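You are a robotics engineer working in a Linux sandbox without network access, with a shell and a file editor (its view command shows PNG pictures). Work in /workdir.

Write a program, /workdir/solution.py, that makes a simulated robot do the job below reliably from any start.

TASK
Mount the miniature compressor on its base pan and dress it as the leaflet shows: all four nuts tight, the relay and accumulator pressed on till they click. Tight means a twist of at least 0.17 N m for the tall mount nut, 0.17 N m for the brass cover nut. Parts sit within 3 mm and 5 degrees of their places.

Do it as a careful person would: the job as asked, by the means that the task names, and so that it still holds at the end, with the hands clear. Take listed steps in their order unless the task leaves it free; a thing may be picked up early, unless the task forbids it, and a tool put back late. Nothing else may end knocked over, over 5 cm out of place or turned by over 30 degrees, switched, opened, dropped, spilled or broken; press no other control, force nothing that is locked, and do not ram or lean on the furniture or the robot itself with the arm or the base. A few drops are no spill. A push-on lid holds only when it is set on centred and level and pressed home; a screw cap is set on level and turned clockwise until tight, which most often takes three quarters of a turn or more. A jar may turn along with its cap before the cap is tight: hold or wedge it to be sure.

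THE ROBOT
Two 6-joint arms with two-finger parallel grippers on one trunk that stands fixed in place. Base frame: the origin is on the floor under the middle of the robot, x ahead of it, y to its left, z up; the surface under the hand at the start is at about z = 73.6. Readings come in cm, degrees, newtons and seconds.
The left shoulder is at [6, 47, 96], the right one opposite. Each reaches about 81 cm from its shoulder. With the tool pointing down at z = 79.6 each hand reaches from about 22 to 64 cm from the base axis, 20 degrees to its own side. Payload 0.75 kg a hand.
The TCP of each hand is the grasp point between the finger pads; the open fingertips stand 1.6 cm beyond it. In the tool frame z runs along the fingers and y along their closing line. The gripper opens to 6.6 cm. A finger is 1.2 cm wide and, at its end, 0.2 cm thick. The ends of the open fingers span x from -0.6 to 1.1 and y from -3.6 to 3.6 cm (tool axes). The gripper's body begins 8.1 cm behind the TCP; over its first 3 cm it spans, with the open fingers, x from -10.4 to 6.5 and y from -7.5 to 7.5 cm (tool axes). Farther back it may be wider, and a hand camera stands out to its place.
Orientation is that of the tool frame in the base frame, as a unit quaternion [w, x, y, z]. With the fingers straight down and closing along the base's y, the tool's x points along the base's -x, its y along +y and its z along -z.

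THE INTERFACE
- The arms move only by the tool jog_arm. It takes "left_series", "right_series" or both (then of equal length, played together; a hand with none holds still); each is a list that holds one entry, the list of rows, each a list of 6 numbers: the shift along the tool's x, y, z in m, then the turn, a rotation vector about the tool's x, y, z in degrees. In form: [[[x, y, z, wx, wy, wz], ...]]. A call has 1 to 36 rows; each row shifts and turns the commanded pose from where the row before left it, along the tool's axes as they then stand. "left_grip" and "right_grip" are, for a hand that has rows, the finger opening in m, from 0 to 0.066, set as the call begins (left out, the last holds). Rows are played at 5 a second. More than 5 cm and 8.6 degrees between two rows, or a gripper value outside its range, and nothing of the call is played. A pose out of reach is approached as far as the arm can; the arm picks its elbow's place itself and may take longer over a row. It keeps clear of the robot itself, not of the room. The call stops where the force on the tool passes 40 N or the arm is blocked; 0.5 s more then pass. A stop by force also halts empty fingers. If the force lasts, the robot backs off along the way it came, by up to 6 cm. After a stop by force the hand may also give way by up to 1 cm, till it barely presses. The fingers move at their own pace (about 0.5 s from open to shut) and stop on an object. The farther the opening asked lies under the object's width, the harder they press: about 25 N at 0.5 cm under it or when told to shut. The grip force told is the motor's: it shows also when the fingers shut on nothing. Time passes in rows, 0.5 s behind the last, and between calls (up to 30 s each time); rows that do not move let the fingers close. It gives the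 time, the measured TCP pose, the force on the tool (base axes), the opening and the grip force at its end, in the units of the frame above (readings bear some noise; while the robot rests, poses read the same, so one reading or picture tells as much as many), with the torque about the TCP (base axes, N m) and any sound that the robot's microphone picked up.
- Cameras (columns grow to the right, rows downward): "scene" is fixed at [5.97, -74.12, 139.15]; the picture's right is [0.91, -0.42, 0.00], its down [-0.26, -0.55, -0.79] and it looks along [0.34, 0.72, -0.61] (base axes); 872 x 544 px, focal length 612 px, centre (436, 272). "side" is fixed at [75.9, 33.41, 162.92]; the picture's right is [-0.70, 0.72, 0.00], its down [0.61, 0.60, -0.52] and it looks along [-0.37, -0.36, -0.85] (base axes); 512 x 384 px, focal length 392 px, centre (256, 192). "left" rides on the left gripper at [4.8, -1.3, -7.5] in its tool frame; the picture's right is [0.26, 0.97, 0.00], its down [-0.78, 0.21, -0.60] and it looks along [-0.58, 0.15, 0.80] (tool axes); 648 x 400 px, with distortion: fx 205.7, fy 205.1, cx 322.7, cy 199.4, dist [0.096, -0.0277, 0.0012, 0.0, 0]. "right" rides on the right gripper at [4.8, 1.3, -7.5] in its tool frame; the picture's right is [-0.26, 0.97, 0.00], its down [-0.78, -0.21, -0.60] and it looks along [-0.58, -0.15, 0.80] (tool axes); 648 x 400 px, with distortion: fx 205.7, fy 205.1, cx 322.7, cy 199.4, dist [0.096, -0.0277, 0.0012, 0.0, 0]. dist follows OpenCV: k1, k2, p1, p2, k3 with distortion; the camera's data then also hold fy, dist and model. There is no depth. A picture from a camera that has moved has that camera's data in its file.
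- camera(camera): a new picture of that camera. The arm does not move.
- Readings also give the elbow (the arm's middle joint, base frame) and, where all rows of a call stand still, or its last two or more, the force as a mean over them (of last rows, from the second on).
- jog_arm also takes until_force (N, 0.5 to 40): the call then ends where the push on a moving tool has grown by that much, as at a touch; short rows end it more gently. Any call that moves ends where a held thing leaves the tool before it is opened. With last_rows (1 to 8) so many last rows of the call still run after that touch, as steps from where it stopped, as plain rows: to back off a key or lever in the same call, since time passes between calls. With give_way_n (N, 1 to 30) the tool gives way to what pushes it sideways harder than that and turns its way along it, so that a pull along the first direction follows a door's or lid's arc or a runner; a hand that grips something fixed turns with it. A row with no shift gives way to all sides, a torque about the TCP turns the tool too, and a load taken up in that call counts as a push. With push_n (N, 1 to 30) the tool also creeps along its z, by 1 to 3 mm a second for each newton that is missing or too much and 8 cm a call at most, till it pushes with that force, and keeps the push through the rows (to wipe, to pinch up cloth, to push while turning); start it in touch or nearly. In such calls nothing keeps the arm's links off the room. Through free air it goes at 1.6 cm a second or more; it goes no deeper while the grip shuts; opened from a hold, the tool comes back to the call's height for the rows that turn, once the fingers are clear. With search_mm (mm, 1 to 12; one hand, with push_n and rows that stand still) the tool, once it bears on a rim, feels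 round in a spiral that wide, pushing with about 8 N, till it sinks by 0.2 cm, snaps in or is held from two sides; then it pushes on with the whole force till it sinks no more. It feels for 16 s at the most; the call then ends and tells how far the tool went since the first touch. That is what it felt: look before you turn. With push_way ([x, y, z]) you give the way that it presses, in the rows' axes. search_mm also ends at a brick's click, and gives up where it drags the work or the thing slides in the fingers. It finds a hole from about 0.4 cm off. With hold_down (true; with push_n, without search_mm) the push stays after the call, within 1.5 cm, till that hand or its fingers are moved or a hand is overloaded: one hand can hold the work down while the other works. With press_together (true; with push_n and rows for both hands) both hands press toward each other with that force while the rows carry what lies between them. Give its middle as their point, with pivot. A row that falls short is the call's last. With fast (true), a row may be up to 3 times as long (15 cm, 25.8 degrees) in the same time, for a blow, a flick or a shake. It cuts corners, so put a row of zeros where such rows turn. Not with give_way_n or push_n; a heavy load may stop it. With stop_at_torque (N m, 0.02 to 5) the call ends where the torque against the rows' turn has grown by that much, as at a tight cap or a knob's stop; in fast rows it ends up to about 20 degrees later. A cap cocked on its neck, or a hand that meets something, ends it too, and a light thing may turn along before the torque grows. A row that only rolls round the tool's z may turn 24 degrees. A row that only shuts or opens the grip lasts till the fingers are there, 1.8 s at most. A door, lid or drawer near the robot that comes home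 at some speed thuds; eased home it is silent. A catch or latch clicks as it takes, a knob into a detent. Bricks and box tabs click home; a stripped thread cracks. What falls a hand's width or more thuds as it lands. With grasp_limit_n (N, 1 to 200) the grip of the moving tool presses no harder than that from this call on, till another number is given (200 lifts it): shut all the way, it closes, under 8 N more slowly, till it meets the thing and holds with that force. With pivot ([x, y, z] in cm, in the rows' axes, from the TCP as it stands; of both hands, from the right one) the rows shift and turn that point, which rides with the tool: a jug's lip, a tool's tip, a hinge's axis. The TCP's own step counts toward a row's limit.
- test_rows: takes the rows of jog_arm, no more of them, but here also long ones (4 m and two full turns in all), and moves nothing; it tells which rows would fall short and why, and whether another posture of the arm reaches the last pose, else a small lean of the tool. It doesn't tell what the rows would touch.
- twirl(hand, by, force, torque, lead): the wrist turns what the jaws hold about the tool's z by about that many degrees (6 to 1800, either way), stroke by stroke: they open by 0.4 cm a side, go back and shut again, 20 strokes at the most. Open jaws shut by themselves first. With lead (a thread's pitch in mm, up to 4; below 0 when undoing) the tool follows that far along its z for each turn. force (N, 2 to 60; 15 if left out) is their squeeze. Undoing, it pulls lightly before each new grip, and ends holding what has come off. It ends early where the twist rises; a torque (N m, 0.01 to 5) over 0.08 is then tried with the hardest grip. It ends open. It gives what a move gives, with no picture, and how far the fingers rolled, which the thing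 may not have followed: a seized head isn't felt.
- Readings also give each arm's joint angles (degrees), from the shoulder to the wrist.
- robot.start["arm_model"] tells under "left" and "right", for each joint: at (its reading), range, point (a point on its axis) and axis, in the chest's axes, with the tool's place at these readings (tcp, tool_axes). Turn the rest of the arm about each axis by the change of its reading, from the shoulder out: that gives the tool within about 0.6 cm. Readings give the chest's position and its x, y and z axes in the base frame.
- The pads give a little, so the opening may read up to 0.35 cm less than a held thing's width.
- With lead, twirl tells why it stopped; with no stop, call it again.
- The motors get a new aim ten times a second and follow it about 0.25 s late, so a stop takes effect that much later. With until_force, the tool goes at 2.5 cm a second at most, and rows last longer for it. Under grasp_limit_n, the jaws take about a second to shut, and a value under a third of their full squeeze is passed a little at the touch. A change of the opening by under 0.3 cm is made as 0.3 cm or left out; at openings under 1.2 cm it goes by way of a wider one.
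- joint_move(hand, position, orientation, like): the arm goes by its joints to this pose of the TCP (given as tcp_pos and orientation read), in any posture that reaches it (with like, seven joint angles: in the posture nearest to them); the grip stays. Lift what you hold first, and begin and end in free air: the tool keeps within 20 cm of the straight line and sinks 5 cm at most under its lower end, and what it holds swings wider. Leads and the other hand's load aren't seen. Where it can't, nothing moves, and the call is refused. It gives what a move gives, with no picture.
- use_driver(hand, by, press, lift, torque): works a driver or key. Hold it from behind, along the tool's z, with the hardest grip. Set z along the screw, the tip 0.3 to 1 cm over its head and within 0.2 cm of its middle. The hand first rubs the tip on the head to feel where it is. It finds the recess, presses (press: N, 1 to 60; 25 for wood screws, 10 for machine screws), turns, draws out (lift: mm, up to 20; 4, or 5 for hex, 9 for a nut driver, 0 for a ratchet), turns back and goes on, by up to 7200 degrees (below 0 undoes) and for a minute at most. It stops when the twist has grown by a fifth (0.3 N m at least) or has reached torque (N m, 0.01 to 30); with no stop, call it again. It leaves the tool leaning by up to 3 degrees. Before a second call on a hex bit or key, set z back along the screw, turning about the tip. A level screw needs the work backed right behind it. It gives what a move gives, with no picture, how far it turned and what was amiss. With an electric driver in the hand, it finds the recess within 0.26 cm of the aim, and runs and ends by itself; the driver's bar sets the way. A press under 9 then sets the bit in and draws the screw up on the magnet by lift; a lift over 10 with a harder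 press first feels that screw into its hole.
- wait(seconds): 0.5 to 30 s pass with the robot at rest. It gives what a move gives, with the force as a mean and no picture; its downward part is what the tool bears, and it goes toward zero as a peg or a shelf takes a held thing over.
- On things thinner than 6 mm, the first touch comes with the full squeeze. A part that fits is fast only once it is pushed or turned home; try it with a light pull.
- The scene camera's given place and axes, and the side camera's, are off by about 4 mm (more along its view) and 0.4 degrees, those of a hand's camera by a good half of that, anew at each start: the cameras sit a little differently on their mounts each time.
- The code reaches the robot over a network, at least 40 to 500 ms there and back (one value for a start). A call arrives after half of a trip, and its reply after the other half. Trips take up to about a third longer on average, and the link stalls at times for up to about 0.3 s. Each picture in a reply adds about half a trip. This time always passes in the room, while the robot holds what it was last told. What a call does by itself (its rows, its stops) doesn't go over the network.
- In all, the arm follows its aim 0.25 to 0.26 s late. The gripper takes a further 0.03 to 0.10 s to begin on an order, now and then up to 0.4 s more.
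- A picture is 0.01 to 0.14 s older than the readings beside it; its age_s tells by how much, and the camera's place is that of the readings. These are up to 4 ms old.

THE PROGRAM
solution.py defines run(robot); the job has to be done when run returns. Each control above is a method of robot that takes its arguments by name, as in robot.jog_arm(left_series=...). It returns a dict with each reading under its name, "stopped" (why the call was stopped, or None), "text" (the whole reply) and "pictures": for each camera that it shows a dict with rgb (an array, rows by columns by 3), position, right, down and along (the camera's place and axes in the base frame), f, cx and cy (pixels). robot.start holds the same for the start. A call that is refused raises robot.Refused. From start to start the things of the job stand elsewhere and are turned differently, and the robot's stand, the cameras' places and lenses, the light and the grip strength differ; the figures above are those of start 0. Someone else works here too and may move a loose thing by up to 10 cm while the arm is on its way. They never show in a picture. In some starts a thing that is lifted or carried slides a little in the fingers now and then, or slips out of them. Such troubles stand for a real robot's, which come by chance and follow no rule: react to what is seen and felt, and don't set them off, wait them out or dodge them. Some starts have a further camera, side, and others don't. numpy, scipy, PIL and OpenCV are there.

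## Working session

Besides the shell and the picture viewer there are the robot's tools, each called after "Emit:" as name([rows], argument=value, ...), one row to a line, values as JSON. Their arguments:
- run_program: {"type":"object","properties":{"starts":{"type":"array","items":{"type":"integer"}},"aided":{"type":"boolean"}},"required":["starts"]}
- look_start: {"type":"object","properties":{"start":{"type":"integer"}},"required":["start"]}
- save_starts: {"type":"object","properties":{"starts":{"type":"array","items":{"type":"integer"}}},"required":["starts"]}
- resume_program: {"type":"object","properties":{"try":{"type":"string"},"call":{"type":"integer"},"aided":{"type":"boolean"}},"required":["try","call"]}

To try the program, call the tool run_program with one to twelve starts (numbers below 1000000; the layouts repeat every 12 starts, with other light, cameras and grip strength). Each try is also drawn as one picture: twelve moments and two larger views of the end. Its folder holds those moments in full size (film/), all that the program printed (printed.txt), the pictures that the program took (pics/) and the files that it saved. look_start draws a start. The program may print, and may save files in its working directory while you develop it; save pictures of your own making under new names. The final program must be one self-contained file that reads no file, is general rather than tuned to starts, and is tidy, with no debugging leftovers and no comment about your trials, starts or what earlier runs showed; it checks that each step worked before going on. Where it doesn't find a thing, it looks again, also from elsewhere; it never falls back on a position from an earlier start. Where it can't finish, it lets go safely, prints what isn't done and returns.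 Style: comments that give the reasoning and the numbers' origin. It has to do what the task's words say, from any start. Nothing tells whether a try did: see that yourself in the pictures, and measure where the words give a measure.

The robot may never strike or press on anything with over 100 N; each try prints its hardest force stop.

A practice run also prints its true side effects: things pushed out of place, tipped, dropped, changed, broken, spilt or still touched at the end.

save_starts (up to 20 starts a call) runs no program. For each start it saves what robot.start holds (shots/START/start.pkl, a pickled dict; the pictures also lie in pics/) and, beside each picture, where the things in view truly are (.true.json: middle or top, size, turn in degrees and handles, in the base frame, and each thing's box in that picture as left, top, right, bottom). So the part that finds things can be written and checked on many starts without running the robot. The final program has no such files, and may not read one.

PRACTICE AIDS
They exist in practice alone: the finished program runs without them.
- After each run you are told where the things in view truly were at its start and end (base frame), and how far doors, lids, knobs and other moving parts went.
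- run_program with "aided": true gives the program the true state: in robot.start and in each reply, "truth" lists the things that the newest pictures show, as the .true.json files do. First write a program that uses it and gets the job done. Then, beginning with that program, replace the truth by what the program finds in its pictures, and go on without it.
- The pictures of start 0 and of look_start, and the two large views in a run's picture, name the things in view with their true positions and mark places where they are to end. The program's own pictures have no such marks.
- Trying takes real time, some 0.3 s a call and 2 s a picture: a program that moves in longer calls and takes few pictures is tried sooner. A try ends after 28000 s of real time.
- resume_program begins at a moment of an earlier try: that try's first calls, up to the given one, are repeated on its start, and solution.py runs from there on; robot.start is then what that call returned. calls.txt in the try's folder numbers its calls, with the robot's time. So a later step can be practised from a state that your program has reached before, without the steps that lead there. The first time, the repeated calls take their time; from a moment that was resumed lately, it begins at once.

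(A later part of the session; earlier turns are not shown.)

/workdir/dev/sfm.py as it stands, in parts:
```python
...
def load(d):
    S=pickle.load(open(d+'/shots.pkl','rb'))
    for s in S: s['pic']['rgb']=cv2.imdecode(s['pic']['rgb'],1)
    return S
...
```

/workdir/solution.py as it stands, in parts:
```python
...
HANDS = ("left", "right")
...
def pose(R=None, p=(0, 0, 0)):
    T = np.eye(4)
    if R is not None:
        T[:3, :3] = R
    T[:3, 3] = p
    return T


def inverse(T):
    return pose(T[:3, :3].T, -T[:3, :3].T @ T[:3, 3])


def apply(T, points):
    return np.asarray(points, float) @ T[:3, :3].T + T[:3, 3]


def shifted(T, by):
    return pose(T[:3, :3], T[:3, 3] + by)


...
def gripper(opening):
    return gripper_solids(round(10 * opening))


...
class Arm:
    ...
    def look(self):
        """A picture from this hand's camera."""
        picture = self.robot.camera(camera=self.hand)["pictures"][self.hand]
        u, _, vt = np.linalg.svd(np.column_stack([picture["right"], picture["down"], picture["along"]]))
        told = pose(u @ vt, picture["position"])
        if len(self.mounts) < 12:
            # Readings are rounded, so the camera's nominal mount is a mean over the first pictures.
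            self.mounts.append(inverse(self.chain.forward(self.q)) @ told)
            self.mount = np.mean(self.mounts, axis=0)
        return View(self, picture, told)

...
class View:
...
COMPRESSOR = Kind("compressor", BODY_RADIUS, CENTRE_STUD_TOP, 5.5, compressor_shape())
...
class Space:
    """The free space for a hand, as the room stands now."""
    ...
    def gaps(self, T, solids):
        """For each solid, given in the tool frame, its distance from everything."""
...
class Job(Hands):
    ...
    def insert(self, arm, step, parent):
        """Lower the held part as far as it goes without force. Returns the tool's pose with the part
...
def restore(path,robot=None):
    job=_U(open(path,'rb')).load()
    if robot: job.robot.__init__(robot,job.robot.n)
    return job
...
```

```bash
cd /workdir; for s in 7 9 0 1; do echo "== $s"; grep -E "TROUBLE|MOUNTED|CHECKPOINT|WATCHDOG|REFUSED|PAN |DRAW" runs/028_start$s/log.txt | cut -c1-170; done
```

```text
== 7
CHECKPOINT 1 46 cpu 34.53
CHECKPOINT 2 46 cpu 34.54
   WATCHDOG [-0.   -0.91  1.09  0.09 -0.84 -0.3 ] [-0.08 -0.36  0.48  0.05 -0.3  -0.11]
MOUNTED rubber mount [ 56.28 -17.15  77.66] TRUE [55.9, -16.7, 77.6] y-61 t0
CHECKPOINT 3 95 cpu 35.87
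   WATCHDOG [-0.05 -0.13 -0.11  0.91  0.2  -1.27] [ 0.08 -0.05 -0.39  0.45  0.39 -0.42]
MOUNTED rubber mount [47.41 -8.39 77.69] TRUE [47.1, -8.0, 77.6] y135 t0
CHECKPOINT 4 140 cpu 36.97
MOUNTED rubber mount [ 44.26 -20.46  77.65] TRUE [43.9, -20.1, 77.6] y146 t0
CHECKPOINT 5 208 cpu 38.90
MOUNTED compressor [ 49.32 -15.34  78.67] TRUE [49.1, -14.9, 84.0] y-104 t0
CHECKPOINT 6 246 cpu 53.34
   WATCHDOG [-0.02 -0.91  1.14 -0.12 -0.84  0.13] [-0.05 -0.59  0.72 -0.07 -0.36 -0.  ]
MOUNTED red bush [ 56.27 -17.14  79.68] TRUE [56.0, -16.7, 79.6] y178 t0
CHECKPOINT 7 313 cpu 56.13
   WATCHDOG [-0.08  0.35 -1.24  0.03  0.78 -0.11] [-0.33  0.76 -0.79  0.07  0.14 -0.13]
MOUNTED red bush [47.39 -8.38 79.68] TRUE [47.0, -7.9, 79.6] y136 t0
CHECKPOINT 8 386 cpu 58.47
MOUNTED red bush [ 44.24 -20.45  79.64] TRUE [43.9, -20.1, 79.6] y106 t0
CHECKPOINT 9 452 cpu 60.81
   WATCHDOG [ 0.02  0.04 -1.47 -0.07  0.68  0.25] [ 0.07 -0.04 -0.81  0.04  0.35 -0.05]
   WATCHDOG [-0.08  0.11 -1.26 -0.05  0.88 -0.05] [ 0.04 -0.09 -0.6   0.06  0.38  0.17]
MOUNTED tall nut [ 56.2  -17.22  81.78] TRUE [55.9, -16.8, 81.7] y-19 t0
CHECKPOINT 10 597 cpu 63.51
   WATCHDOG [-0.1  -0.49  1.24  0.22 -0.91 -0.37] [-0.13 -0.61  0.79 -0.02 -0.28 -0.2 ]
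   WATCHDOG [-0.11 -0.94 -1.41 -0.18  0.22  0.18] [-0.07 -0.43 -0.55  0.02  0.07  0.06]
   WATCHDOG [-0.08 -0.57  0.1   0.06 -1.05 -0.33] [-0.06 -0.44 -0.03  0.05 -0.75 -0.21]
TROUBLE the tall nut is not in the fingers
   WATCHDOG [ 0.06 -0.17  0.33 -0.61  0.03  1.02] [ 0.22 -0.05 -0.3  -0.01  0.7   0.54]
TROUBLE the fingers cannot get at the tall nut
TROUBLE no place from which to look
== 9
CHECKPOINT 1 46 cpu 25.39
DRAW right [-9.35 -5.    2.05] [-9.02 -6.83  0.09] [-5.66 -4.69 -0.  ] -4.25 ['brass nut', 'protector']
PAN [-5.3  -3.95  0.14] [ 0.04 -0.22 -2.99] 0.58
CHECKPOINT 2 177 cpu 31.35
MOUNTED rubber mount [44.72 -3.26 77.54] TRUE [44.9, -3.3, 77.8] y-161 t0
CHECKPOINT 3 231 cpu 32.73
MOUNTED rubber mount [33.4   1.96 77.59] TRUE [33.6, 1.9, 77.8] y161 t0
CHECKPOINT 4 270 cpu 33.81
   WATCHDOG [-0.51  1.02  0.06  0.7  -0.65 -0.93] [-0.57  0.51  0.31  0.08 -0.69 -0.71]
MOUNTED rubber mount [ 34.54 -10.46  77.6 ] TRUE [34.7, -10.5, 77.8] y-7 t0
CHECKPOINT 5 328 cpu 35.09
MOUNTED compressor [37.58 -3.94 78.57] TRUE [37.7, -3.9, 84.2] y-85 t0
CHECKPOINT 6 373 cpu 47.68
   WATCHDOG [ 0.13 -1.45  1.64 -0.13 -0.83  0.4 ] [-0.01 -0.59  0.76  0.17 -0.38 -0.12]
MOUNTED red bush [44.79 -3.26 79.54] TRUE [44.9, -3.3, 79.8] y114 t0
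CHECKPOINT 7 417 cpu 49.20
MOUNTED red bush [33.44  1.91 79.6 ] TRUE [33.5, 2.0, 79.8] y126 t0
CHECKPOINT 8 454 cpu 50.34
   WATCHDOG [ 0.16 -1.21  1.18 -0.02 -0.27  0.47] [-0.09 -0.56  0.53 -0.26 -0.35  0.17]
MOUNTED red bush [ 34.63 -10.5   79.59] TRUE [34.7, -10.6, 79.8] y-87 t0
CHECKPOINT 9 495 cpu 51.45
   WATCHDOG [ 0.09 -0.74  1.41 -0.12 -0.91  0.04] [ 0.16 -0.88  1.13 -0.3  -0.54  0.28]
MOUNTED tall nut [44.8  -3.24 81.65] TRUE [44.9, -3.2, 81.9] y63 t0
CHECKPOINT 10 682 cpu 55.13
   WATCHDOG [-0.33 -0.16 -0.39 -1.63  0.04  1.4 ] [-0.15 -0.3   0.38 -1.12 -0.36  0.83]
   WATCHDOG [ 0.15  0.83 -1.97  0.13  0.92  0.29] [ 0.03  0.02 -0.57  0.    0.09  0.01]
MOUNTED tall nut [33.5   2.06 81.7 ] TRUE [33.6, 2.0, 81.9] y102 t0
CHECKPOINT 11 816 cpu 57.01
   WATCHDOG [-0.34  0.92 -1.27  0.21  1.14 -0.25] [-0.18  0.16 -0.85  0.01  0.54  0.14]
MOUNTED tall nut [ 34.55 -10.4   81.69] TRUE [34.7, -10.4, 81.9] y-103 t0
CHECKPOINT 12 977 cpu 60.64
MOUNTED accumulator [32.56 -4.2  85.  ] TRUE [32.6, -4.2, 85.2] y116 t0
CHECKPOINT 13 1040 cpu 62.14
TROUBLE the protector does not go into its seat
TROUBLE the right hand was stopped on its way
TROUBLE the right hand was stopped on its way
TROUBLE the right hand was stopped on its way
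TROUBLE the right hand was stopped on its way
TROUBLE the right hand was stopped on its way
== 0
CHECKPOINT 1 46 cpu 32.42
DRAW right [-9.35 -3.    2.05] [-6.75 -3.78 -0.02] [-2.96 -2.11  0.  ] -0.73 ['red bush', 'cover']
PAN [-2.47 -2.45  0.16] [ 0.03 -0.26 -2.11] 1.83
CHECKPOINT 2 224 cpu 40.72
   WATCHDOG [ 0.08 -0.47  0.69 -0.28 -0.39  0.32] [-0.01 -1.05  0.73  0.08  0.03  0.05]
   WATCHDOG [-0.03  0.14  1.42  0.45 -0.94 -0.38] [-0.05 -0.11  0.53  0.04 -0.32 -0.06]
MOUNTED rubber mount [48.2  -8.13 76.49] TRUE [48.9, -8.3, 76.6] y150 t0
CHECKPOINT 3 285 cpu 42.33
MOUNTED rubber mount [37.4  -1.89 76.55] TRUE [38.1, -2.0, 76.6] y-166 t0
CHECKPOINT 4 325 cpu 43.57
MOUNTED rubber mount [ 37.4  -14.36  76.52] TRUE [38.0, -14.4, 76.6] y-105 t0
CHECKPOINT 5 367 cpu 44.80
MOUNTED compressor [41.   -8.16 77.54] TRUE [41.8, -8.2, 83.0] y-91 t0
CHECKPOINT 6 423 cpu 57.46
   WATCHDOG [-0.04  0.34 -1.26 -0.22  0.52  0.03] [ 0.1   0.36 -0.75 -0.09  0.17  0.23]
MOUNTED red bush [48.17 -8.15 78.52] TRUE [49.0, -8.3, 78.6] y27 t0
CHECKPOINT 7 498 cpu 60.05
   WATCHDOG [-0.02  0.31 -0.63 -0.27  0.78  0.23] [ 0.15 -0.16 -1.03 -0.27  1.19  0.58]
MOUNTED red bush [37.43 -1.9  78.53] TRUE [38.1, -2.0, 78.6] y3 t0
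CHECKPOINT 8 544 cpu 61.52
MOUNTED red bush [ 37.37 -14.4   78.53] TRUE [38.1, -14.4, 78.6] y-20 t0
CHECKPOINT 9 614 cpu 64.04
   WATCHDOG [-0.01 -0.7   1.51 -0.06 -1.2  -0.33] [-0.09 -0.31  0.93 -0.01 -0.55 -0.38]
TROUBLE the right hand was stopped on its way
   WATCHDOG [-0.31  1.15 -1.    0.68  0.01 -0.8 ] [-0.19 -0.37 -0.53 -0.39  0.45  0.  ]
   WATCHDOG [ 1.69 -0.53  1.    0.65 -0.43  0.03] [ 0.72 -0.34  0.41  0.11 -0.46  0.06]
TROUBLE the tall nut does not go into its seat
   WATCHDOG [ 0.08 -0.17 -0.22 -0.92  0.13  1.14] [ 0.12 -0.12 -0.01 -0.3   0.04  0.48]
TROUBLE the tall nut does not go into its seat
== 1
CHECKPOINT 1 46 cpu 21.18
DRAW left [-4.6   4.74  3.  ] [-13.75  14.19   0.25] [-8.75 16.78 -0.  ] -18.61 ['red bush', 'relay', 'accumulator', 'rubber mount', 'rubber mount', 'rubber mount', 'tall
   WATCHDOG [-0.    0.75 -1.34  0.12  1.02  0.11] [ 0.17  0.3  -0.71  0.19  0.58 -0.  ]
PAN [-7.41 15.93 -0.32] [  0.21   0.15 -20.33] -0.29
DRAW left [ 6.2 -1.5  3. ] [-0.96  1.92  0.34] [-8.19 17.7  -0.  ] -17.13 []
PAN [-8.52 17.84  0.06] [  0.14  -0.13 -21.2 ] 1.78
CHECKPOINT 2 379 cpu 38.87
MOUNTED rubber mount [51.   11.5  76.57] TRUE [50.8, 11.9, 77.0] y-177 t0
CHECKPOINT 3 434 cpu 40.15
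MOUNTED rubber mount [41.52 19.6  76.68] TRUE [41.3, 19.9, 77.0] y-174 t0
CHECKPOINT 4 472 cpu 41.08
MOUNTED rubber mount [39.25  7.34 76.66] TRUE [39.1, 7.6, 77.0] y65 t0
CHECKPOINT 5 514 cpu 42.08
   WATCHDOG [-0.08 -0.51  0.96 -0.05 -0.79 -0.24] [-0.03 -0.67  0.82  0.12 -0.35  0.04]
   WATCHDOG [-0.09 -1.62  0.19  0.12  0.15 -0.18] [ 0.1  -0.68  0.01 -0.11 -0.11  0.07]
   WATCHDOG [ 0.34 -2.32 -0.1   0.01  0.28 -0.04] [ 0.14 -0.93 -0.04  0.01  0.11 -0.02]
   WATCHDOG [ 0.1  -1.09 -0.16 -0.02  0.31  0.26] [ 0.04 -0.43 -0.06 -0.01  0.12  0.1 ]
   WATCHDOG [ 0.01 -1.65 -0.08  0.12  0.02 -0.14] [ 0.19 -0.58 -0.31 -0.08  0.55  0.25]
TROUBLE the compressor is not in the fingers
   WATCHDOG [-0.05  1.84  0.22  0.1   1.32  1.66] [-0.06  0.8   0.56 -0.02  0.65  0.79]
   WATCHDOG [ 0.02 -1.68  0.04  0.03 -0.2   0.01] [-0.17 -0.9   0.34  0.06  0.02 -0.04]
   WATCHDOG [ 0.05 -1.69 -0.02  0.04 -0.09 -0.42] [ 0.02 -0.79  0.19 -0.06 -0.12  0.04]
   WATCHDOG [ 0.14 -1.95  0.39 -0.05 -0.14 -0.04] [ 0.06 -0.78  0.16 -0.02 -0.06 -0.02]
   WATCHDOG [ 0.   -1.7   0.23  0.11 -0.35 -0.14] [ 0.11 -0.84  0.21 -0.07  0.04  0.18]
   WATCHDOG [ 0.12 -1.9   0.24  0.02 -0.06  0.03] [ 0.05 -0.76  0.1   0.01 -0.02  0.01]
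   WATCHDOG [ 0.12 -1.68  0.53 -0.15 -0.51  0.11] [ 0.12 -0.66 -0.01 -0.04 -0.12  0.18]
   WATCHDOG [ 0.15 -1.63 -0.07  0.11 -0.18  0.11] [ 0.06 -0.65 -0.03  0.04 -0.07  0.05]
   WATCHDOG [-0.01 -1.72  0.35  0.16 -0.35 -0.05] [-0.04 -0.74 -0.03 -0.02  0.11  0.05]
   WATCHDOG [ 0.1  -1.93  0.3  -0.18  0.13  0.3 ] [ 0.04 -0.77  0.12 -0.07  0.05  0.12]
   WATCHDOG [ 0.04 -1.63 -0.38  0.06  0.18  0.16] [-0.08 -0.51 -0.59 -0.07  0.84  0.19]
   WATCHDOG [ 0.15 -1.1  -0.19 -0.03  0.31  0.19] [ 0.06 -0.44 -0.08 -0.01  0.12  0.08]
   WATCHDOG [ 0.02 -1.7   0.22  0.09 -0.   -0.13] [ 0.07 -0.35 -0.51 -0.2   0.18  0.15]
   WATCHDOG [-0.03 -1.86  0.2  -0.04 -0.19 -0.07] [-0.01 -0.74  0.08 -0.01 -0.07 -0.03]
   WATCHDOG [ 0.   -1.64 -0.38  0.13  0.06 -0.42] [ 0.05 -0.53 -0.3  -0.04  0.55  0.05]
TROUBLE the compressor does not get nearer to its place
   WATCHDOG [ 0.1  -1.64  0.48 -0.16 -0.52  0.18] [ 0.07 -0.63 -0.   -0.19 -0.04  0.27]
   WATCHDOG [-0.06 -1.68 -0.18 -0.06  0.41 -0.02] [-0.02 -0.67 -0.07 -0.02  0.17 -0.01]
   WATCHDOG [ 0.07 -1.62 -0.2  -0.05  0.01  0.1 ] [ 0.03 -0.61  0.07 -0.02 -0.03  0.05]
   WATCHDOG [ 0.09 -1.4   0.05  0.09 -0.01 -0.25] [ 0.04 -0.56  0.02  0.04 -0.   -0.1 ]
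   WATCHDOG [ 0.06 -1.71 -0.01 -0.11 -0.43 -0.24] [-0.1  -0.44 -0.44  0.01  0.42 -0.05]
   WATCHDOG [ 0.09 -1.72  0.48 -0.19 -0.52  0.09] [ 0.05 -0.74  0.3  -0.14 -0.22  0.16]
   WATCHDOG [ 0.03 -1.68 -0.27  0.12  0.45 -0.48] [ 0.01 -0.67 -0.11  0.05  0.18 -0.19]
   WATCHDOG [-0.03 -1.66  0.09 -0.34 -0.28  0.28] [ 0.06 -0.9   0.19  0.07  0.32 -0.13]
   WATCHDOG [ 0.07 -1.58  0.48  0.19 -0.45 -0.17] [ 0.03 -0.63  0.19  0.08 -0.18 -0.07]
   WATCHDOG [ 0.06 -1.78 -0.1   0.03  0.18 -0.17] [-0.05 -0.97  0.37  0.05 -0.32 -0.03]
   WATCHDOG [-0.3   0.04  0.13  1.08  0.08 -1.39] [-0.06 -0.16  0.01  0.33 -0.04 -0.39]
   WATCHDOG [ 0.02 -1.69 -0.19  0.04  0.3   0.03] [ 0.03 -0.79 -0.06 -0.16  0.14  0.16]
   WATCHDOG [ 0.1  -1.29  0.22  0.13 -0.16 -0.18] [ 0.04 -0.52  0.09  0.05 -0.06 -0.07]
   WATCHDOG [ 0.07 -1.68  0.48 -0.05 -0.61  0.09] [-0.08 -0.83  0.34  0.07 -0.12 -0.08]
   WATCHDOG [-0.1  -1.92  0.19 -0.04  0.05  0.04] [-0.04 -0.77  0.07 -0.02  0.02  0.01]
TROUBLE the compressor does not get nearer to its place
```

```bash
cd /workdir && ./lg 028_start9 1040 1080 | cut -c1-220
```

```text
# 1041 j r 15 2007.50 [42.43, -15.8, 81.55] F [0.4, 0.5, 1.7] w 3.46 0.10 
# 1042 j r 4 {'right_grip': 0.066} 2009.20 [42.3, -15.94, 81.31] F [2.6, 0.9, 0.7] w 6.56 0.00 
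# 1044 j r 15 2013.00 [42.59, -19.75, 80.02] F [1.2, 1.3, 1.5] w 6.56 0.10 
# 1046 j r 15 2016.90 [42.18, -19.61, 82.94] F [3.5, 2.8, -2.1] w 6.56 0.10 
# 1048 j r 16 2020.90 [38.46, -18.74, 79.86] F [-4.1, -3.1, 0.4] w 6.56 0.00 
INSPECT protector [ 40.22 -19.32 76.48] [-0.13 -0.06 0.03] 1.12 0.51 40.29 snap109 TRUE [40.4, -19.3, 76.7] y-146 t0
LEG protector [ 40.22 -19.32 76.48] right [ 0. 0. -1.] goal [37.79 -5.25 87.35] [0.01 0. 1. ] cpu 63.02
# 1050 j r 8 2024.10 [36.97, -10.0, 94.48] F [4.0, 3.6, -1.1] w 6.56 0.10 
# 1052 j r 14 2027.80 [39.56, -6.64, 96.16] F [-5.1, -6.2, -1.5] w 6.56 0.00 
# 1054 j r 27 2034.20 [35.93, -0.8, 96.14] F [-3.9, -6.2, -2.1] w 6.56 0.10 
# 1056 j r 15 2038.10 [33.24, -4.32, 95.78] F [4.1, 6.5, 0.5] w 6.56 0.00 
 refit compressor [ 0.03 -0. -0.02] [-0.07 0.04 -0.15] 0.59 680 snap110
# 1058 j r 4 {'right_grip': 0.030} 2040.20 [33.21, -4.36, 95.74] F [2.5, 5.0, 0.2] w 3.06 0.00 
# 1059 j r 24 2045.60 [40.37, -19.17, 81.99] F [1.4, 0.9, 2.0] w 3.06 0.00 
 refit protector [-0.03 -0.03 0. ] [ 0.01 -0.02 -0. ] 0.57 64 snap111
# 1061 j r 5 2047.50 [40.45, -19.08, 80.21] F [-0.6, -0.6, 0.7] w 3.06 0.00 
# 1062 j r 1 2048.40 [40.64, -19.14, 79.95] F [1.6, 0.8, 1.3] w 3.06 0.10 
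# 1063 j r 6 2050.20 [40.74, -19.14, 78.2] F [-0.5, 1.6, 1.5] w 3.06 0.10 
 take miss [ 0.08 -0.01 0.08]
# 1064 j r 4 {'grasp_limit_n': 200, 'right_grip': 0.0} 2051.90 [40.75, -19.14, 78.16] F [1.1, 0.7, 6.3] w 1.55 30.60 
# 1065 j r 6 2053.70 [40.79, -19.08, 80.24] F [1.0, 0.8, -3.5] w 1.55 30.80 
 refit protector [ 0.02 -0. -0.07] [-0.24 0.28 0.01] 0.50 50 snap112
 hold False [ 40.3 -19.29 78.49] 0.38 TRUE [40.5, -19.3, 78.8] y-146 t0
# 1067 j r 11 2056.80 [38.06, -5.36, 91.9] F [-5.9, -6.2, -1.8] w 1.55 30.90 
 refit protector [ 0.04 0.01 -0.07] [-0.23 1.59 0. ] 0.56 50 snap113
 hold False [37.83 -5.81 90.21] 0.70 TRUE [37.9, -5.8, 90.5] y-105 t0
 refit compressor [-0.02 -0.01 -0. ] [ 0. -0. 0.05] 0.57 85 snap114
# 1069 j r 6 2058.90 [38.34, -4.81, 90.86] F [-6.2, -9.6, 5.5] w 1.55 30.80 
# 1070 j r 4 2060.30 [38.33, -4.83, 90.82] F [-0.1, -2.6, 16.6] w 1.55 30.50 
TROUBLE the protector does not go into its seat
# 1071 j r 12 2061.80 [39.04, -5.74, 89.41] F [0.2, -0.2, -1.0] w 1.55 30.80 stopped in row 5 (right hand): the force on the tool passed its limit at 52 N (the readings are from after the stop); the commanded pose is now
# 1072 joint_move r 0 2062.70 [39.03, -5.66, 89.48] F [-0.6, -0.5, 1.0] w 1.55 30.40 stops so far: 1, the hardest at 52 N
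TROUBLE the right hand was stopped on its way
# 1073 j r 11 2064.70 [40.76, -6.92, 86.65] F [-4.6, -4.2, 0.4] w 1.55 31.10 stopped in row 7 (right hand): the arm was blocked (hand on something outside); the commanded pose is now the measured one | stops so far: 2, t
# 1074 joint_move r 0 2065.60 [40.74, -6.9, 86.7] F [0.1, -1.5, 1.1] w 1.55 31.10 stops so far: 2, the hardest at 52 N
TROUBLE the right hand was stopped on its way
GAVE UP the right hand was stopped on its way
# 1075 j r 10 2067.30 [40.85, -6.9, 86.4] F [-2.1, -1.3, 1.2] w 1.56 31.30 stopped in row 6 (right hand): the force on the tool passed its limit at 54 N (the readings are from after the stop); the commanded pose is now t
# 1076 joint_move r 0 2068.10 [40.85, -6.9, 86.4] F [-2.2, -1.9, 3.7] w 1.55 30.90 stops so far: 3, the hardest at 54 N
TROUBLE the right hand was stopped on its way
# 1077 j r 10 2069.80 [40.92, -6.85, 86.25] F [-1.1, -2.1, 3.8] w 1.56 31.00 stopped in row 6 (right hand): the force on the tool passed its limit at 56 N (the readings are from after the stop); the commanded pose is now
# 1078 joint_move r 0 2070.70 [40.91, -6.85, 86.25] F [-0.2, -0.1, 4.5] w 1.55 30.90 stops so far: 4, the hardest at 56 N
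TROUBLE the right hand was stopped on its way
# 1079 j r 10 2072.50 [41.0, -6.83, 86.16] F [-1.2, -2.5, 2.8] w 1.56 30.50 stopped in row 6 (right hand): the force on the tool passed its limit at 50 N (the readings are from after the stop); the commanded pose is now 
# 1080 joint_move r 0 2073.30 [41.0, -6.83, 86.16] F [-0.2, -2.4, 5.7] w 1.56 31.10 stops so far: 5, the hardest at 56 N
TROUBLE the right hand was stopped on its way
```

```bash
cd /workdir && ls runs/028_start9/ runs/028_start9/pics | tail -30; cat snaps.py; cat mont.py
```

```text
913_right.json
913_right.png
921_right.json
921_right.png
932_right.json
932_right.png
934_right.json
934_right.png
936_right.json
936_right.png
939_right.json
939_right.png
941_right.json
941_right.png
943_right.json
943_right.png
945_right.json
945_right.png
948_right.json
948_right.png
951_right.json
951_right.png
960_right.json
960_right.png
964_right.json
964_right.png
978_right.json
978_right.png
980_right.json
980_right.png
import sys,cv2,glob,numpy as np
d=glob.glob(f'/workdir/runs/{sys.argv[1]}')[0]; fs=sorted(glob.glob(d+'/snap/*.jpg'))
if len(sys.argv)>2:
    want=set()
    for a in sys.argv[2:]:
        lo,_,hi=a.partition('-'); want|=set(range(int(lo),int(hi or lo)+1))
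    fs=[f for f in fs if int(f[-7:-4]) in want]
W=1600; out=np.zeros((2400,W,3),np.uint8); x=y=h=0; wm=0
for f in fs:
    im=cv2.imread(f); cv2.putText(im,f[-7:-4],(2,14),0,0.5,(0,255,255))
    if x+im.shape[1]>W: x=0; y+=h; h=0
    if y+im.shape[0]>2400: break
    out[y:y+im.shape[0],x:x+im.shape[1]]=im; x+=im.shape[1]; h=max(h,im.shape[0]); wm=max(wm,x)
cv2.imwrite('/workdir/v/a.png',out[:y+h,:wm])
import sys,cv2,numpy as np,os
# mont.py out cols scale [crop=x0,y0,x1,y1] [rot] files...
out,cols,sc=sys.argv[1],int(sys.argv[2]),float(sys.argv[3]); fs=sys.argv[4:]
crop=None;rot=False
if fs[0].startswith('crop='): crop=list(map(int,fs.pop(0)[5:].split(',')))
if fs[0]=='rot': rot=True; fs.pop(0)
ims=[]
for f in fs:
    im=cv2.imread(f)
    if crop: im=im[crop[1]:crop[3],crop[0]:crop[2]]
    if rot: im=im[::-1,::-1]
    im=cv2.resize(im,None,fx=sc,fy=sc,interpolation=cv2.INTER_CUBIC if sc>1 else cv2.INTER_AREA)
    if ims: im=cv2.resize(im,ims[0].shape[1::-1],interpolation=cv2.INTER_AREA)
    cv2.putText(im,os.path.basename(f)[:-4],(3,12),0,0.45,(0,255,255),1); ims.append(im)
while len(ims)%cols: ims.append(0*ims[0])
cv2.imwrite(out,np.vstack([np.hstack(ims[i:i+cols]) for i in range(0,len(ims),cols)]))
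```

```bash
cd /workdir && ls runs/028_start9/pics | grep -E "^10[67]" ; ls runs/028_start9/film; python3 mont.py v/a.png 2 1.2 runs/028_start9/pics/1057_right.png runs/028_start9/pics/1068_right.png
```

```text
1064_right.json
1064_right.png
1066_right.json
1066_right.png
00_0s.png
01_63s.png
02_140s.png
03_220s.png
04_345s.png
05_484s.png
06_739s.png
07_975s.png
08_1216s.png
09_1495s.png
10_1748s.png
11_2073s.png[ WARN:0@0.014] global loadsave.cpp:275 findDecoder imread_('runs/028_start9/pics/1057_right.png'): can't open/read file: check file path/integrity
Traceback (most recent call last):
  File "/workdir/mont.py", line 12, in <module>
    im=cv2.resize(im,None,fx=sc,fy=sc,interpolation=cv2.INTER_CUBIC if sc>1 else cv2.INTER_AREA)
cv2.error: OpenCV(4.12.0) /io/opencv/modules/imgproc/src/resize.cpp:4208: error: (-215:Assertion failed) !ssize.empty() in function 'resize'
```

View /workdir/v/a.png

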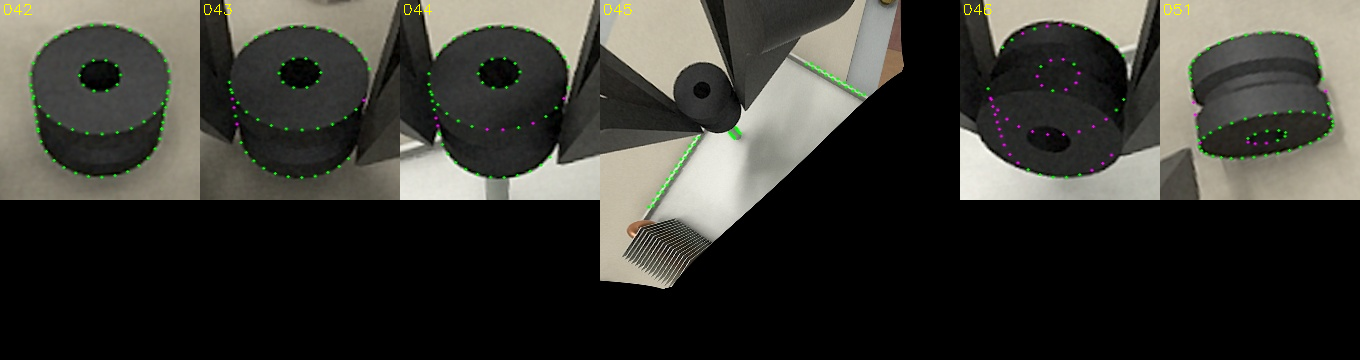

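```bash
cd /workdir && python3 mont.py v/a.png 1 2 runs/028_start9/pics/1066_right.png
```

```text
(no output)
```

View /workdir/v/a.png

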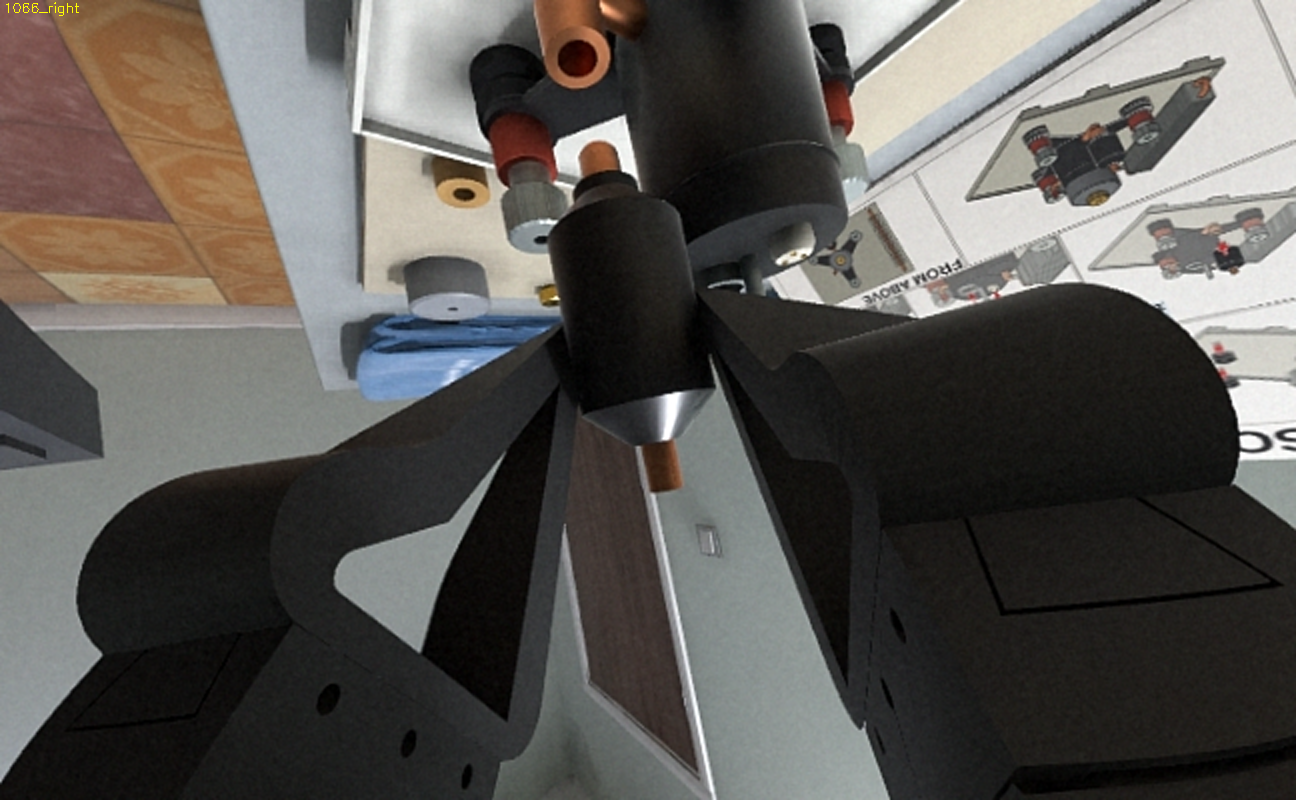

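```bash
cd /workdir && ls runs/028_start9/pics/*.png | xargs -n1 basename | sort -n | tail -4; grep -n "camera" runs/028_start9/calls.txt | tail -3; tail -12 runs/028_start9/calls.txt | cut -c1-200
```

```text
1119_right.png
1123_right.png
1129_right.png
1131_right.png
1060:1060 2045.8 s camera
1066:1066 2053.9 s camera
1068:1068 2056.9 s camera
1069 2058.9 s jog_arm
1070 2060.3 s jog_arm
1071 2061.8 s jog_arm
1072 2062.7 s joint_move
1073 2064.7 s jog_arm
1074 2065.6 s joint_move
1075 2067.3 s jog_arm
1076 2068.1 s joint_move
1077 2069.8 s jog_arm
1078 2070.7 s joint_move
1079 2072.5 s jog_arm
1080 2073.3 s joint_move
```

```bash
cd /workdir && python3 mont.py v/a.png 2 1.25 runs/028_start9/pics/1119_right.png runs/028_start9/pics/1131_right.png
```

```text
(no output)
```

View /workdir/v/a.png

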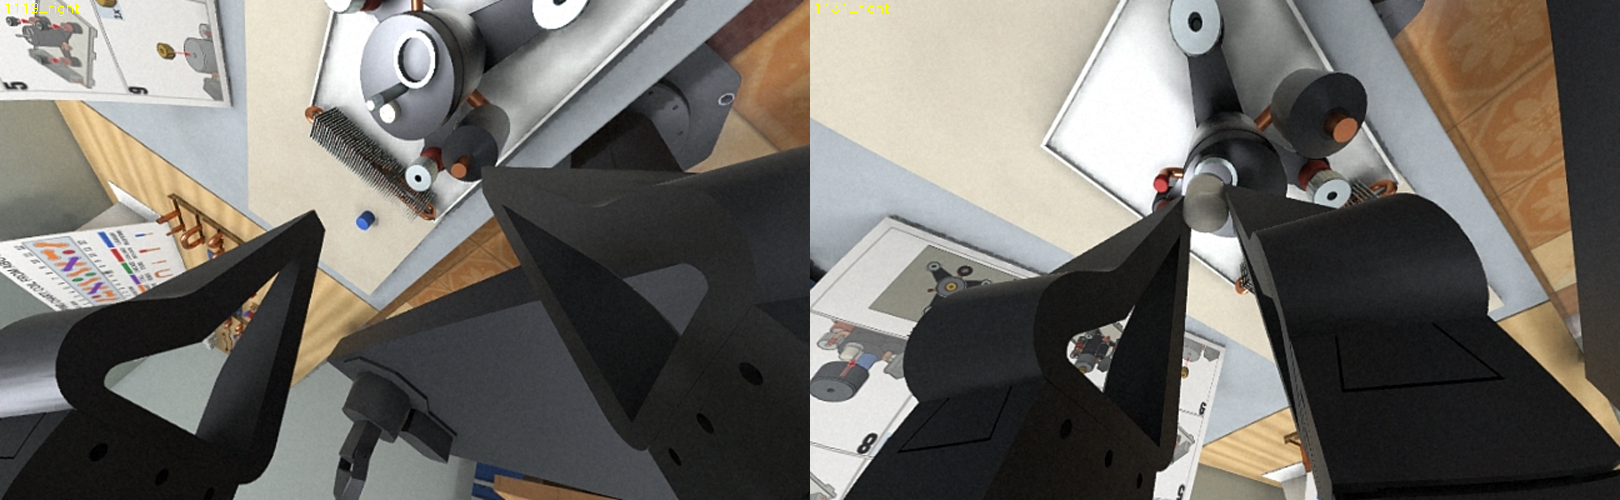

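```bash
cd /workdir && cat > dev/q.py <<'E'
import sys,json; sys.path.insert(0,'/workdir')
import solution as S
from solution import *
def told(run,n,hand):
    j=json.load(open(f'/workdir/runs/{run}/pics/{n:03d}_{hand}.json'))
    u,_,vt=np.linalg.svd(np.column_stack([j['right'],j['down'],j['along']])); return pose(u@vt,j['position']),j
def view(J,run,n,hand,opening):
    arm=J.arms[HANDS.index(hand)]; T,j=told(run,n,hand); j['rgb']=cv2.imread(f'/workdir/runs/{run}/pics/{n:03d}_{hand}.png')[...,::-1]; arm.opening=opening
    return View(arm,j,T)
E
cd dev; python3 - <<'E'
from q import *
J=restore('/workdir/runs/028_start9/ck_1040.pkl')
v=view(J,'028_start9',1131,'right',1.55)
C=[p for p in J.room.parts if p.kind is COMPRESSOR][0]
print(v.tool, apply(inverse(v.tool),apply(C.T,[[0,0,11.6],[0,-1.5,11.6]])))
for d in (0,0.5,1,1.5,2,2.9):
    T=shifted(v.tool,[-0.04,0.56,-d]); print(d,apply(inverse(T),apply(C.T,[0,0,11.6])),Space(J.room).gaps(T,gripper(1.55)),Space(J.room).gaps(T,gripper(2.6)))
E
```

```text
[[-0.43 -0.9  -0.01 38.01]
 [-0.9   0.43 -0.   -5.46]
 [ 0.01  0.01 -1.   91.88]
 [ 0.    0.    0.    1.  ]] [[-1.41  1.01  1.74]
 [-0.12  0.25  1.73]]
0 [-0.92  0.74  1.74] [ 1.39  0.47  9.04  8.84 11.34 11.74] [ 1.88  0.59  9.04  8.84 11.34 11.74]
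0.5 [-0.92  0.74  1.24] [ 1.39  0.28  8.54  8.34 10.84 11.24] [ 1.88  0.43  8.54  8.34 10.84 11.24]
1 [-0.92  0.75  0.74] [ 1.39  0.14  8.04  7.84 10.34 10.74] [ 1.88  0.43  8.04  7.84 10.34 10.74]
1.5 [-0.91  0.75  0.24] [ 1.4   0.03  7.54  7.34  9.84 10.24] [ 1.83  0.42  7.54  7.34  9.84 10.24]
2 [-0.91  0.76 -0.26] [ 1.33 -0.07  7.04  6.84  9.34  9.74] [1.33 0.42 7.04 6.84 9.34 9.74]
2.9 [-0.91  0.77 -1.16] [ 0.43 -0.08  6.14  5.94  8.44  8.84] [0.43 0.41 6.14 5.94 8.44 8.84]
```

```bash
cd /workdir && ./lg 028_start0 614 930 | cut -c1-200 | grep -v "^# .* j . [0-9]* [0-9.]* \[.*[0-9] *$" | head -120
```

```text
INSPECT tall nut [35.74 18.58 75.84] [-0.06 -0.26 0.03] 2.34 0.46 48.01 snap70 TRUE [36.6, 18.5, 75.8] y-179 t0
LEG tall nut [35.74 18.58 75.84] left [ 0. 0. -1.] stop [31.76 11.94 75.76] [ 0.01 -0. 1. ] cpu 64.87
# 625 j l 4 {'left_grip': 0.039} 1273.50 [34.86, 23.76, 79.62] F [0.0, 0.6, 0.7] w 3.91 0.00 
 refit tall nut [-0.12 -0.05 -0. ] [-0. 0. 0.] 0.49 67 snap71
 take miss [-0.07 0. -0.13]
# 632 j l 4 {'grasp_limit_n': 200, 'left_grip': 0.0} 1288.60 [36.21, 17.63, 77.6] F [0.4, -0.6, 2.8] w 2.36 24.90 
 refit tall nut [-0. -0.01 0.06] [-0.49 3.23 0.03] 0.54 60 snap72
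 hold False [35.61 18.6 78.08] 0.45 TRUE [36.5, 18.5, 78.1] y-177 t1
 lower 0.29 [0.03 0.07 0.17] [0.6 0.1 1.1]
 lower -0.11 [-0.01 0.07 0.06] [-1.8 4.6 8.3]
 set down 0.06
# 640 j l 4 {'left_grip': 0.039} 1299.10 [32.24, 10.91, 77.63] F [1.1, -2.4, 0.2] w 3.95 0.10 
# 643 j l 4 {'left_grip': 0.066} 1304.50 [32.09, 13.26, 79.89] F [2.1, -3.3, -1.9] w 6.57 0.00 
INSPECT tall nut [31.77 11.96 75.76] [ 0.02 -0.05 -0.05] 0.73 0.50 45.75 snap73 TRUE [32.6, 11.9, 75.8] y177 t0
LEG tall nut [31.77 11.96 75.76] right [-0.34 0. -0.94] stop [ 45.16 -26.6 75.6 ] [ 0.01 -0. 1. ] cpu 65.76
# 651 j r 4 {'right_grip': 0.039} 1318.30 [33.34, -51.84, 109.66] F [0.7, 0.8, -2.1] w 3.95 0.10 
 refit tall nut [ 0. -0.02 -0. ] [-0.02 0.02 0.01] 0.48 75 snap74
 take miss [ 0.01 -0.07 -0.09]
# 663 j r 4 {'grasp_limit_n': 200, 'right_grip': 0.0} 1340.80 [32.42, 11.89, 77.84] F [1.0, 1.1, -0.1] w 2.39 24.80 
 refit tall nut [-0.02 -0.02 0.15] [-0.21 1.45 0.08] 0.62 64 snap75
 hold False [31.6 11.96 77.67] 0.52 TRUE [32.5, 11.9, 77.7] y177 t1
 lower 0.36 [-0.05 0.11 0.46] [-2.8 -2. 0.1]
 lower -0.04 [0.05 0.15 0.16] [-1.7 -1. 3.3]
 lower -0.44 [0.08 0.15 0.13] [-8.7 -2.6 12.2]
 set down 0.13
# 672 j r 4 {'right_grip': 0.039} 1357.20 [45.42, -26.58, 77.59] F [2.0, 1.5, -1.3] w 3.91 0.00 
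# 675 j r 4 {'right_grip': 0.066} 1364.80 [43.64, -29.37, 81.95] F [-0.5, -0.1, -2.9] w 6.61 0.00 
INSPECT tall nut [ 45.29 -26.39 75.42] [ 0.04 0.06 -0.32] 1.79 0.63 63.20 snap76 TRUE [45.9, -26.6, 75.8] y90 t0
LEG tall nut [ 45.29 -26.39 75.42] right [ 0. 0. -1.] goal [48.18 -8.18 80.62] [ 0. -0. 1.] cpu 66.71
# 683 j r 4 {'right_grip': 0.039} 1378.20 [42.76, -24.2, 81.71] F [4.2, 2.4, -3.0] w 3.91 0.10 
 refit tall nut [ 0.14 -0.03 -0. ] [-0. 0.01 0. ] 0.61 67 snap77
 take miss [0.05 0.06 0.05]
# 694 j r 4 {'grasp_limit_n': 200, 'right_grip': 0.0} 1393.70 [46.04, -26.52, 77.47] F [-1.2, -1.5, 1.3] w 2.36 25.10 
 refit tall nut [ 0.07 -0.02 -0.15] [-0.58 3. 0.02] 0.57 61 snap78
 hold False [ 45.71 -26.29 77.64] 0.10 TRUE [46.2, -26.5, 78.0] y89 t1
 WATCHDOG [-0.01 -0.7 1.51 -0.06 -1.2 -0.33] [-0.09 -0.31 0.93 -0.01 -0.55 -0.38]
# 698 joint_move r 0 1402.40 [48.75, -8.24, 85.74] F [-6.2, -7.0, -0.1] w 2.36 25.10 
 refit tall nut [ 0.06 -0.01 -0.11] [-0.26 3.31 0.02] 0.58 64 snap79
 hold False [48.19 -8.09 83.7 ] 0.54 TRUE [49.0, -8.3, 84.0] y-90 t1
 refit pan [ 0.03 0.04 -0. ] [0. 0. 0.1] 0.57 82 snap80
 above [-0.04 -0.02 1.09] TRUE [49.0, -8.4, 82.1] y-89 t1
 lower 0.69 [-0.04 0.05 0.75] [1.4 0. 1.8]
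 lower 0.29 [-0.05 0.08 0.35] [-0.8 -2.8 3.3]
 lower 0.04 [-0.05 0.06 0.35] [-6.5 -5.2 5.4]
 lower -0.21 [-0.02 0.09 0.33] [-5.6 -4.4 11.4]
 lowered [-0.02 0.09 0.33] [-5.6 -4.4 11.4] TRUE [48.9, -8.3, 81.3] y-93 t0
# 707 j r 26 {'grasp_limit_n': 15} 1417.00 [48.76, -8.29, 82.92] F [-1.9, -2.2, 1.6] w 2.36 15.20 
 turned [-0.06 -0.03 0.28] [-2. -2.8 -3.8] [0.14 0.01 0. ] TRUE [48.9, -8.3, 81.2] y-41 t0
# 709 j r 3 {'grasp_limit_n': 3} 1419.50 [48.76, -8.28, 82.93] F [4.2, 3.1, 0.5] w 2.39 3.30 
 pulled [-0.04 -0.11 0.97] [ 5.8 4.4 -5.8] 2.39 TRUE [48.9, -8.3, 81.2] y-40 t0
# 711 j r 3 {'grasp_limit_n': 200} 1422.90 [48.65, -8.43, 83.98] F [-0.8, -1.4, -13.6] w 2.36 23.40 
# 712 j r 36 1425.50 [48.8, -8.43, 84.63] F [-5.9, -4.4, -1.4] w 0.00 17.70 stopped in row 9 (right hand): the held thing left the tool; the commanded pose is now the measured one | stopped in row 9 (
# 713 joint_move r 0 1426.30 [48.87, -8.4, 84.94] F [-5.8, -4.2, -1.4] w 0.00 18.30 
TROUBLE the right hand was stopped on its way
# 715 j l 16 {'left_grip': 0.066} 1435.70 [35.34, 33.25, 103.12] F [0.8, -0.4, 2.9] w 6.57 0.00 
# 717 j l 17 {'left_grip': 0.066} 1439.80 [42.49, 31.42, 97.99] F [1.1, 0.9, 1.7] w 6.57 0.00 
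# 719 j l 16 {'left_grip': 0.066} 1443.70 [39.25, 21.05, 103.22] F [-3.8, 4.6, -2.1] w 6.57 0.10 
# 721 j l 14 {'left_grip': 0.066} 1447.10 [38.7, 6.73, 98.8] F [4.6, -5.3, -0.5] w 6.57 0.10 
# 723 j l 16 {'left_grip': 0.066} 1451.00 [34.67, 10.88, 105.27] F [-4.0, 6.2, -3.1] w 6.57 0.00 
# 725 j l 10 {'left_grip': 0.066} 1453.70 [39.26, 13.61, 97.71] F [4.9, -6.8, -0.2] w 6.57 0.10 
# 727 j l 15 {'left_grip': 0.066} 1457.40 [39.75, 23.62, 100.42] F [4.8, -2.8, 0.3] w 6.57 0.00 
# 729 j l 13 {'left_grip': 0.066} 1460.70 [41.17, 9.5, 103.87] F [4.1, -4.1, 0.8] w 6.57 0.00 
# 731 j l 17 {'left_grip': 0.066} 1464.80 [39.94, 21.05, 97.38] F [3.2, -3.2, -0.8] w 6.57 0.00 
# 733 j l 14 {'left_grip': 0.066} 1468.30 [36.02, 24.46, 101.02] F [2.9, -3.3, 1.9] w 6.57 0.00 
# 737 j r 16 {'right_grip': 0.066} 1481.90 [35.32, -33.34, 103.77] F [0.0, 0.6, 3.0] w 6.57 0.10 
# 739 j r 17 {'right_grip': 0.066} 1486.00 [42.6, -31.48, 98.39] F [-0.1, 0.2, 2.7] w 6.57 0.00 
# 741 j r 16 {'right_grip': 0.066} 1489.90 [39.3, -20.88, 103.56] F [-4.3, -3.1, -2.3] w 6.57 0.00 
# 743 j r 14 {'right_grip': 0.066} 1493.40 [38.51, -6.81, 98.74] F [3.0, 3.2, -0.8] w 6.57 0.10 
# 745 j r 16 {'right_grip': 0.066} 1497.30 [34.62, -10.77, 105.33] F [-4.5, -6.5, -4.0] w 6.57 0.10 
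# 747 j r 10 {'right_grip': 0.066} 1500.00 [39.36, -13.75, 97.78] F [2.6, 4.9, -0.9] w 6.57 0.00 
# 749 j r 15 {'right_grip': 0.066} 1503.70 [39.79, -23.6, 100.6] F [6.3, 1.8, 1.0] w 6.57 0.10 
# 751 j r 13 {'right_grip': 0.066} 1507.00 [41.07, -9.65, 103.77] F [2.8, 4.9, 0.9] w 6.57 0.10 
# 753 j r 17 {'right_grip': 0.066} 1511.10 [39.94, -21.21, 97.28] F [2.9, 4.0, -0.9] w 6.57 0.10 
# 755 j r 14 {'right_grip': 0.066} 1514.50 [36.06, -24.44, 101.18] F [3.4, 3.2, 0.0] w 6.57 0.10 
 refit pan [-0.07 -0.11 0.07] [ 0.05 -0.03 -0.6 ] 0.47 2275 snap81
INSPECT tall nut [59.84 22.17 74.74] [ 0.15 -0.04 -0.09] 88.72 0.38 31.78 snap82 TRUE [60.7, 22.0, 74.8] y-89 t90
LEG tall nut [59.84 22.17 74.74] left [0.98 0. 0.17] stop [31.76 11.94 75.71] [-0.73 0.68 0.01] cpu 73.88
# 767 j l 4 {'left_grip': 0.039} 1552.40 [60.76, 21.76, 79.49] F [-2.0, 0.2, 2.0] w 3.88 0.00 
 refit tall nut [-0.04 0.01 0. ] [ 0. -0.01 -0.28] 0.41 85 snap83
 take miss [ 0.06 -0.01 -0.04]
# 774 j l 4 {'grasp_limit_n': 200, 'left_grip': 0.0} 1562.00 [60.99, 21.33, 75.97] F [-0.7, 0.4, 1.2] w 2.36 24.50 
 refit tall nut [-0.03 0. -0.09] [-0.04 0.15 0.22] 0.42 69 snap84
 hold False [59.73 22.33 76.52] 88.95 TRUE [60.7, 22.1, 76.6] y-90 t90
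 lower 0.24 [ 0.01 -0.04 0.15] [-0.2 -0.6 0.8]
 lower -0.16 [-0.04 0.02 -0.01] [-2.3 2.6 5.5]
 set down -0.01
# 782 j l 4 {'left_grip': 0.039} 1576.60 [31.88, 11.23, 76.53] F [1.4, -0.8, -1.3] w 3.95 0.10 
# 785 j l 4 {'left_grip': 0.066} 1582.30 [31.94, 13.03, 79.87] F [2.0, -4.0, -2.3] w 6.54 0.20 
INSPECT tall nut [31.74 11.89 75.74] [ 0.02 -0.07 0.04] 89.24 0.37 24.15 snap85 TRUE [32.5, 11.8, 75.7] y47 t90
LEG tall nut [31.74 11.89 75.74] right [0. 1. 0.] stop [ 43.94 -34.15 75.55] [-0.04 1. 0. ] cpu 76.75
# 793 j r 4 {'right_grip': 0.04} 1598.30 [33.43, -51.85, 109.19] F [-0.6, -0.1, -2.2] w 3.99 0.00 
 WATCHDOG [-0.31 1.15 -1. 0.68 0.01 -0.8 ] [-0.19 -0.37 -0.53 -0.39 0.45 0. ]
# 795 joint_move l 0 1604.30 [32.84, 51.75, 109.18] F [1.2, -0.1, -0.7] w 6.54 0.00 
 refit tall nut [-0.09 -0.04 0. ] [-0. -0. -0.06] 0.45 75 snap86
 take miss [-0.08 -0.04 -0.05]
# 808 j r 4 {'grasp_limit_n': 200, 'right_grip': 0.0} 1624.50 [32.21, 11.45, 76.89] F [-2.0, -4.9, 2.1] w 2.58 24.90 
 refit tall nut [ 0.05 -0.02 -0.1 ] [-0.45 0.04 -0.32] 0.48 57 snap87
 hold False [31.67 11.67 77.23] 89.62 TRUE [32.5, 11.7, 77.2] y46 t90
 lower 0.36 [ 0.12 -0.04 0.46] [-3.2 -0.5 0.6]
 lower -0.04 [0.33 0. 0.2 ] [-0.2 -0.7 4.7]
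 lower -0.44 [0.35 0. 0.17] [-2.9 -1.7 13.5]
 set down 0.17
# 817 j r 4 {'right_grip': 0.041} 1641.90 [45.03, -34.35, 76.96] F [-0.7, -0.2, -1.8] w 4.07 0.10 
# 820 j r 4 {'right_grip': 0.066} 1647.60 [47.46, -37.12, 81.53] F [-3.3, -0.5, 0.4] w 6.57 0.10 
INSPECT tall nut [ 44.22 -34.13 75.69] [-0.07 0.02 -0.03] 88.47 0.33 19.85 snap88 TRUE [44.8, -34.3, 75.7] y2 t90
LEG tall nut [ 44.22 -34.13 75.69] right [ 0.64 0. -0.77] stop [ 42.27 -29.71 75.62] [ 0.01 -0. 1. ] cpu 77.76
# 829 j r 4 {'right_grip': 0.039} 1667.10 [44.53, -31.98, 80.01] F [4.9, 1.9, -2.6] w 3.88 0.10 
 refit tall nut [ 0.02 -0. 0.01] [ 0.01 0. -0.16] 0.55 68 snap89
 take miss [-0.03 -0.03 0.06]
# 835 j r 4 {'grasp_limit_n': 200, 'right_grip': 0.0} 1677.50 [44.06, -33.07, 76.25] F [-3.0, -2.8, 4.4] w 2.36 25.30 
 refit tall nut [ 0.02 0. -0.15] [ 0.33 -2. 0.32] 0.55 54 snap90
 hold False [ 44.22 -34.17 77.68] 88.49 TRUE [44.8, -34.3, 77.7] y3 t90
 lower 0.40 [ 0.02 -0.02 0.48] [-0.8 -0.4 0.7]
 lower -0.00 [ 0.07 -0.02 0.18] [-4.2 -3.6 3.9]
 lower -0.40 [ 0.08 -0.02 0.16] [-4.2 -3.1 9.3]
 set down 0.16
# 844 j r 4 {'right_grip': 0.039} 1693.30 [42.66, -28.89, 76.85] F [3.2, 3.6, -1.7] w 3.95 0.10 
# 847 j r 4 {'right_grip': 0.066} 1700.40 [46.52, -29.37, 81.63] F [4.7, 1.8, -1.8] w 6.57 0.10 
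INSPECT tall nut [ 42.28 -29.71 75.58] [-0.08 0.01 -0.2 ] 0.59 0.54 52.66 snap91 TRUE [42.8, -29.9, 75.8] y-123 t0
LEG tall nut [ 42.28 -29.71 75.58] right [ 0. 0. -1.] goal [48.1 -8.36 80.69] [ 0. -0. 1.] cpu 78.73
```

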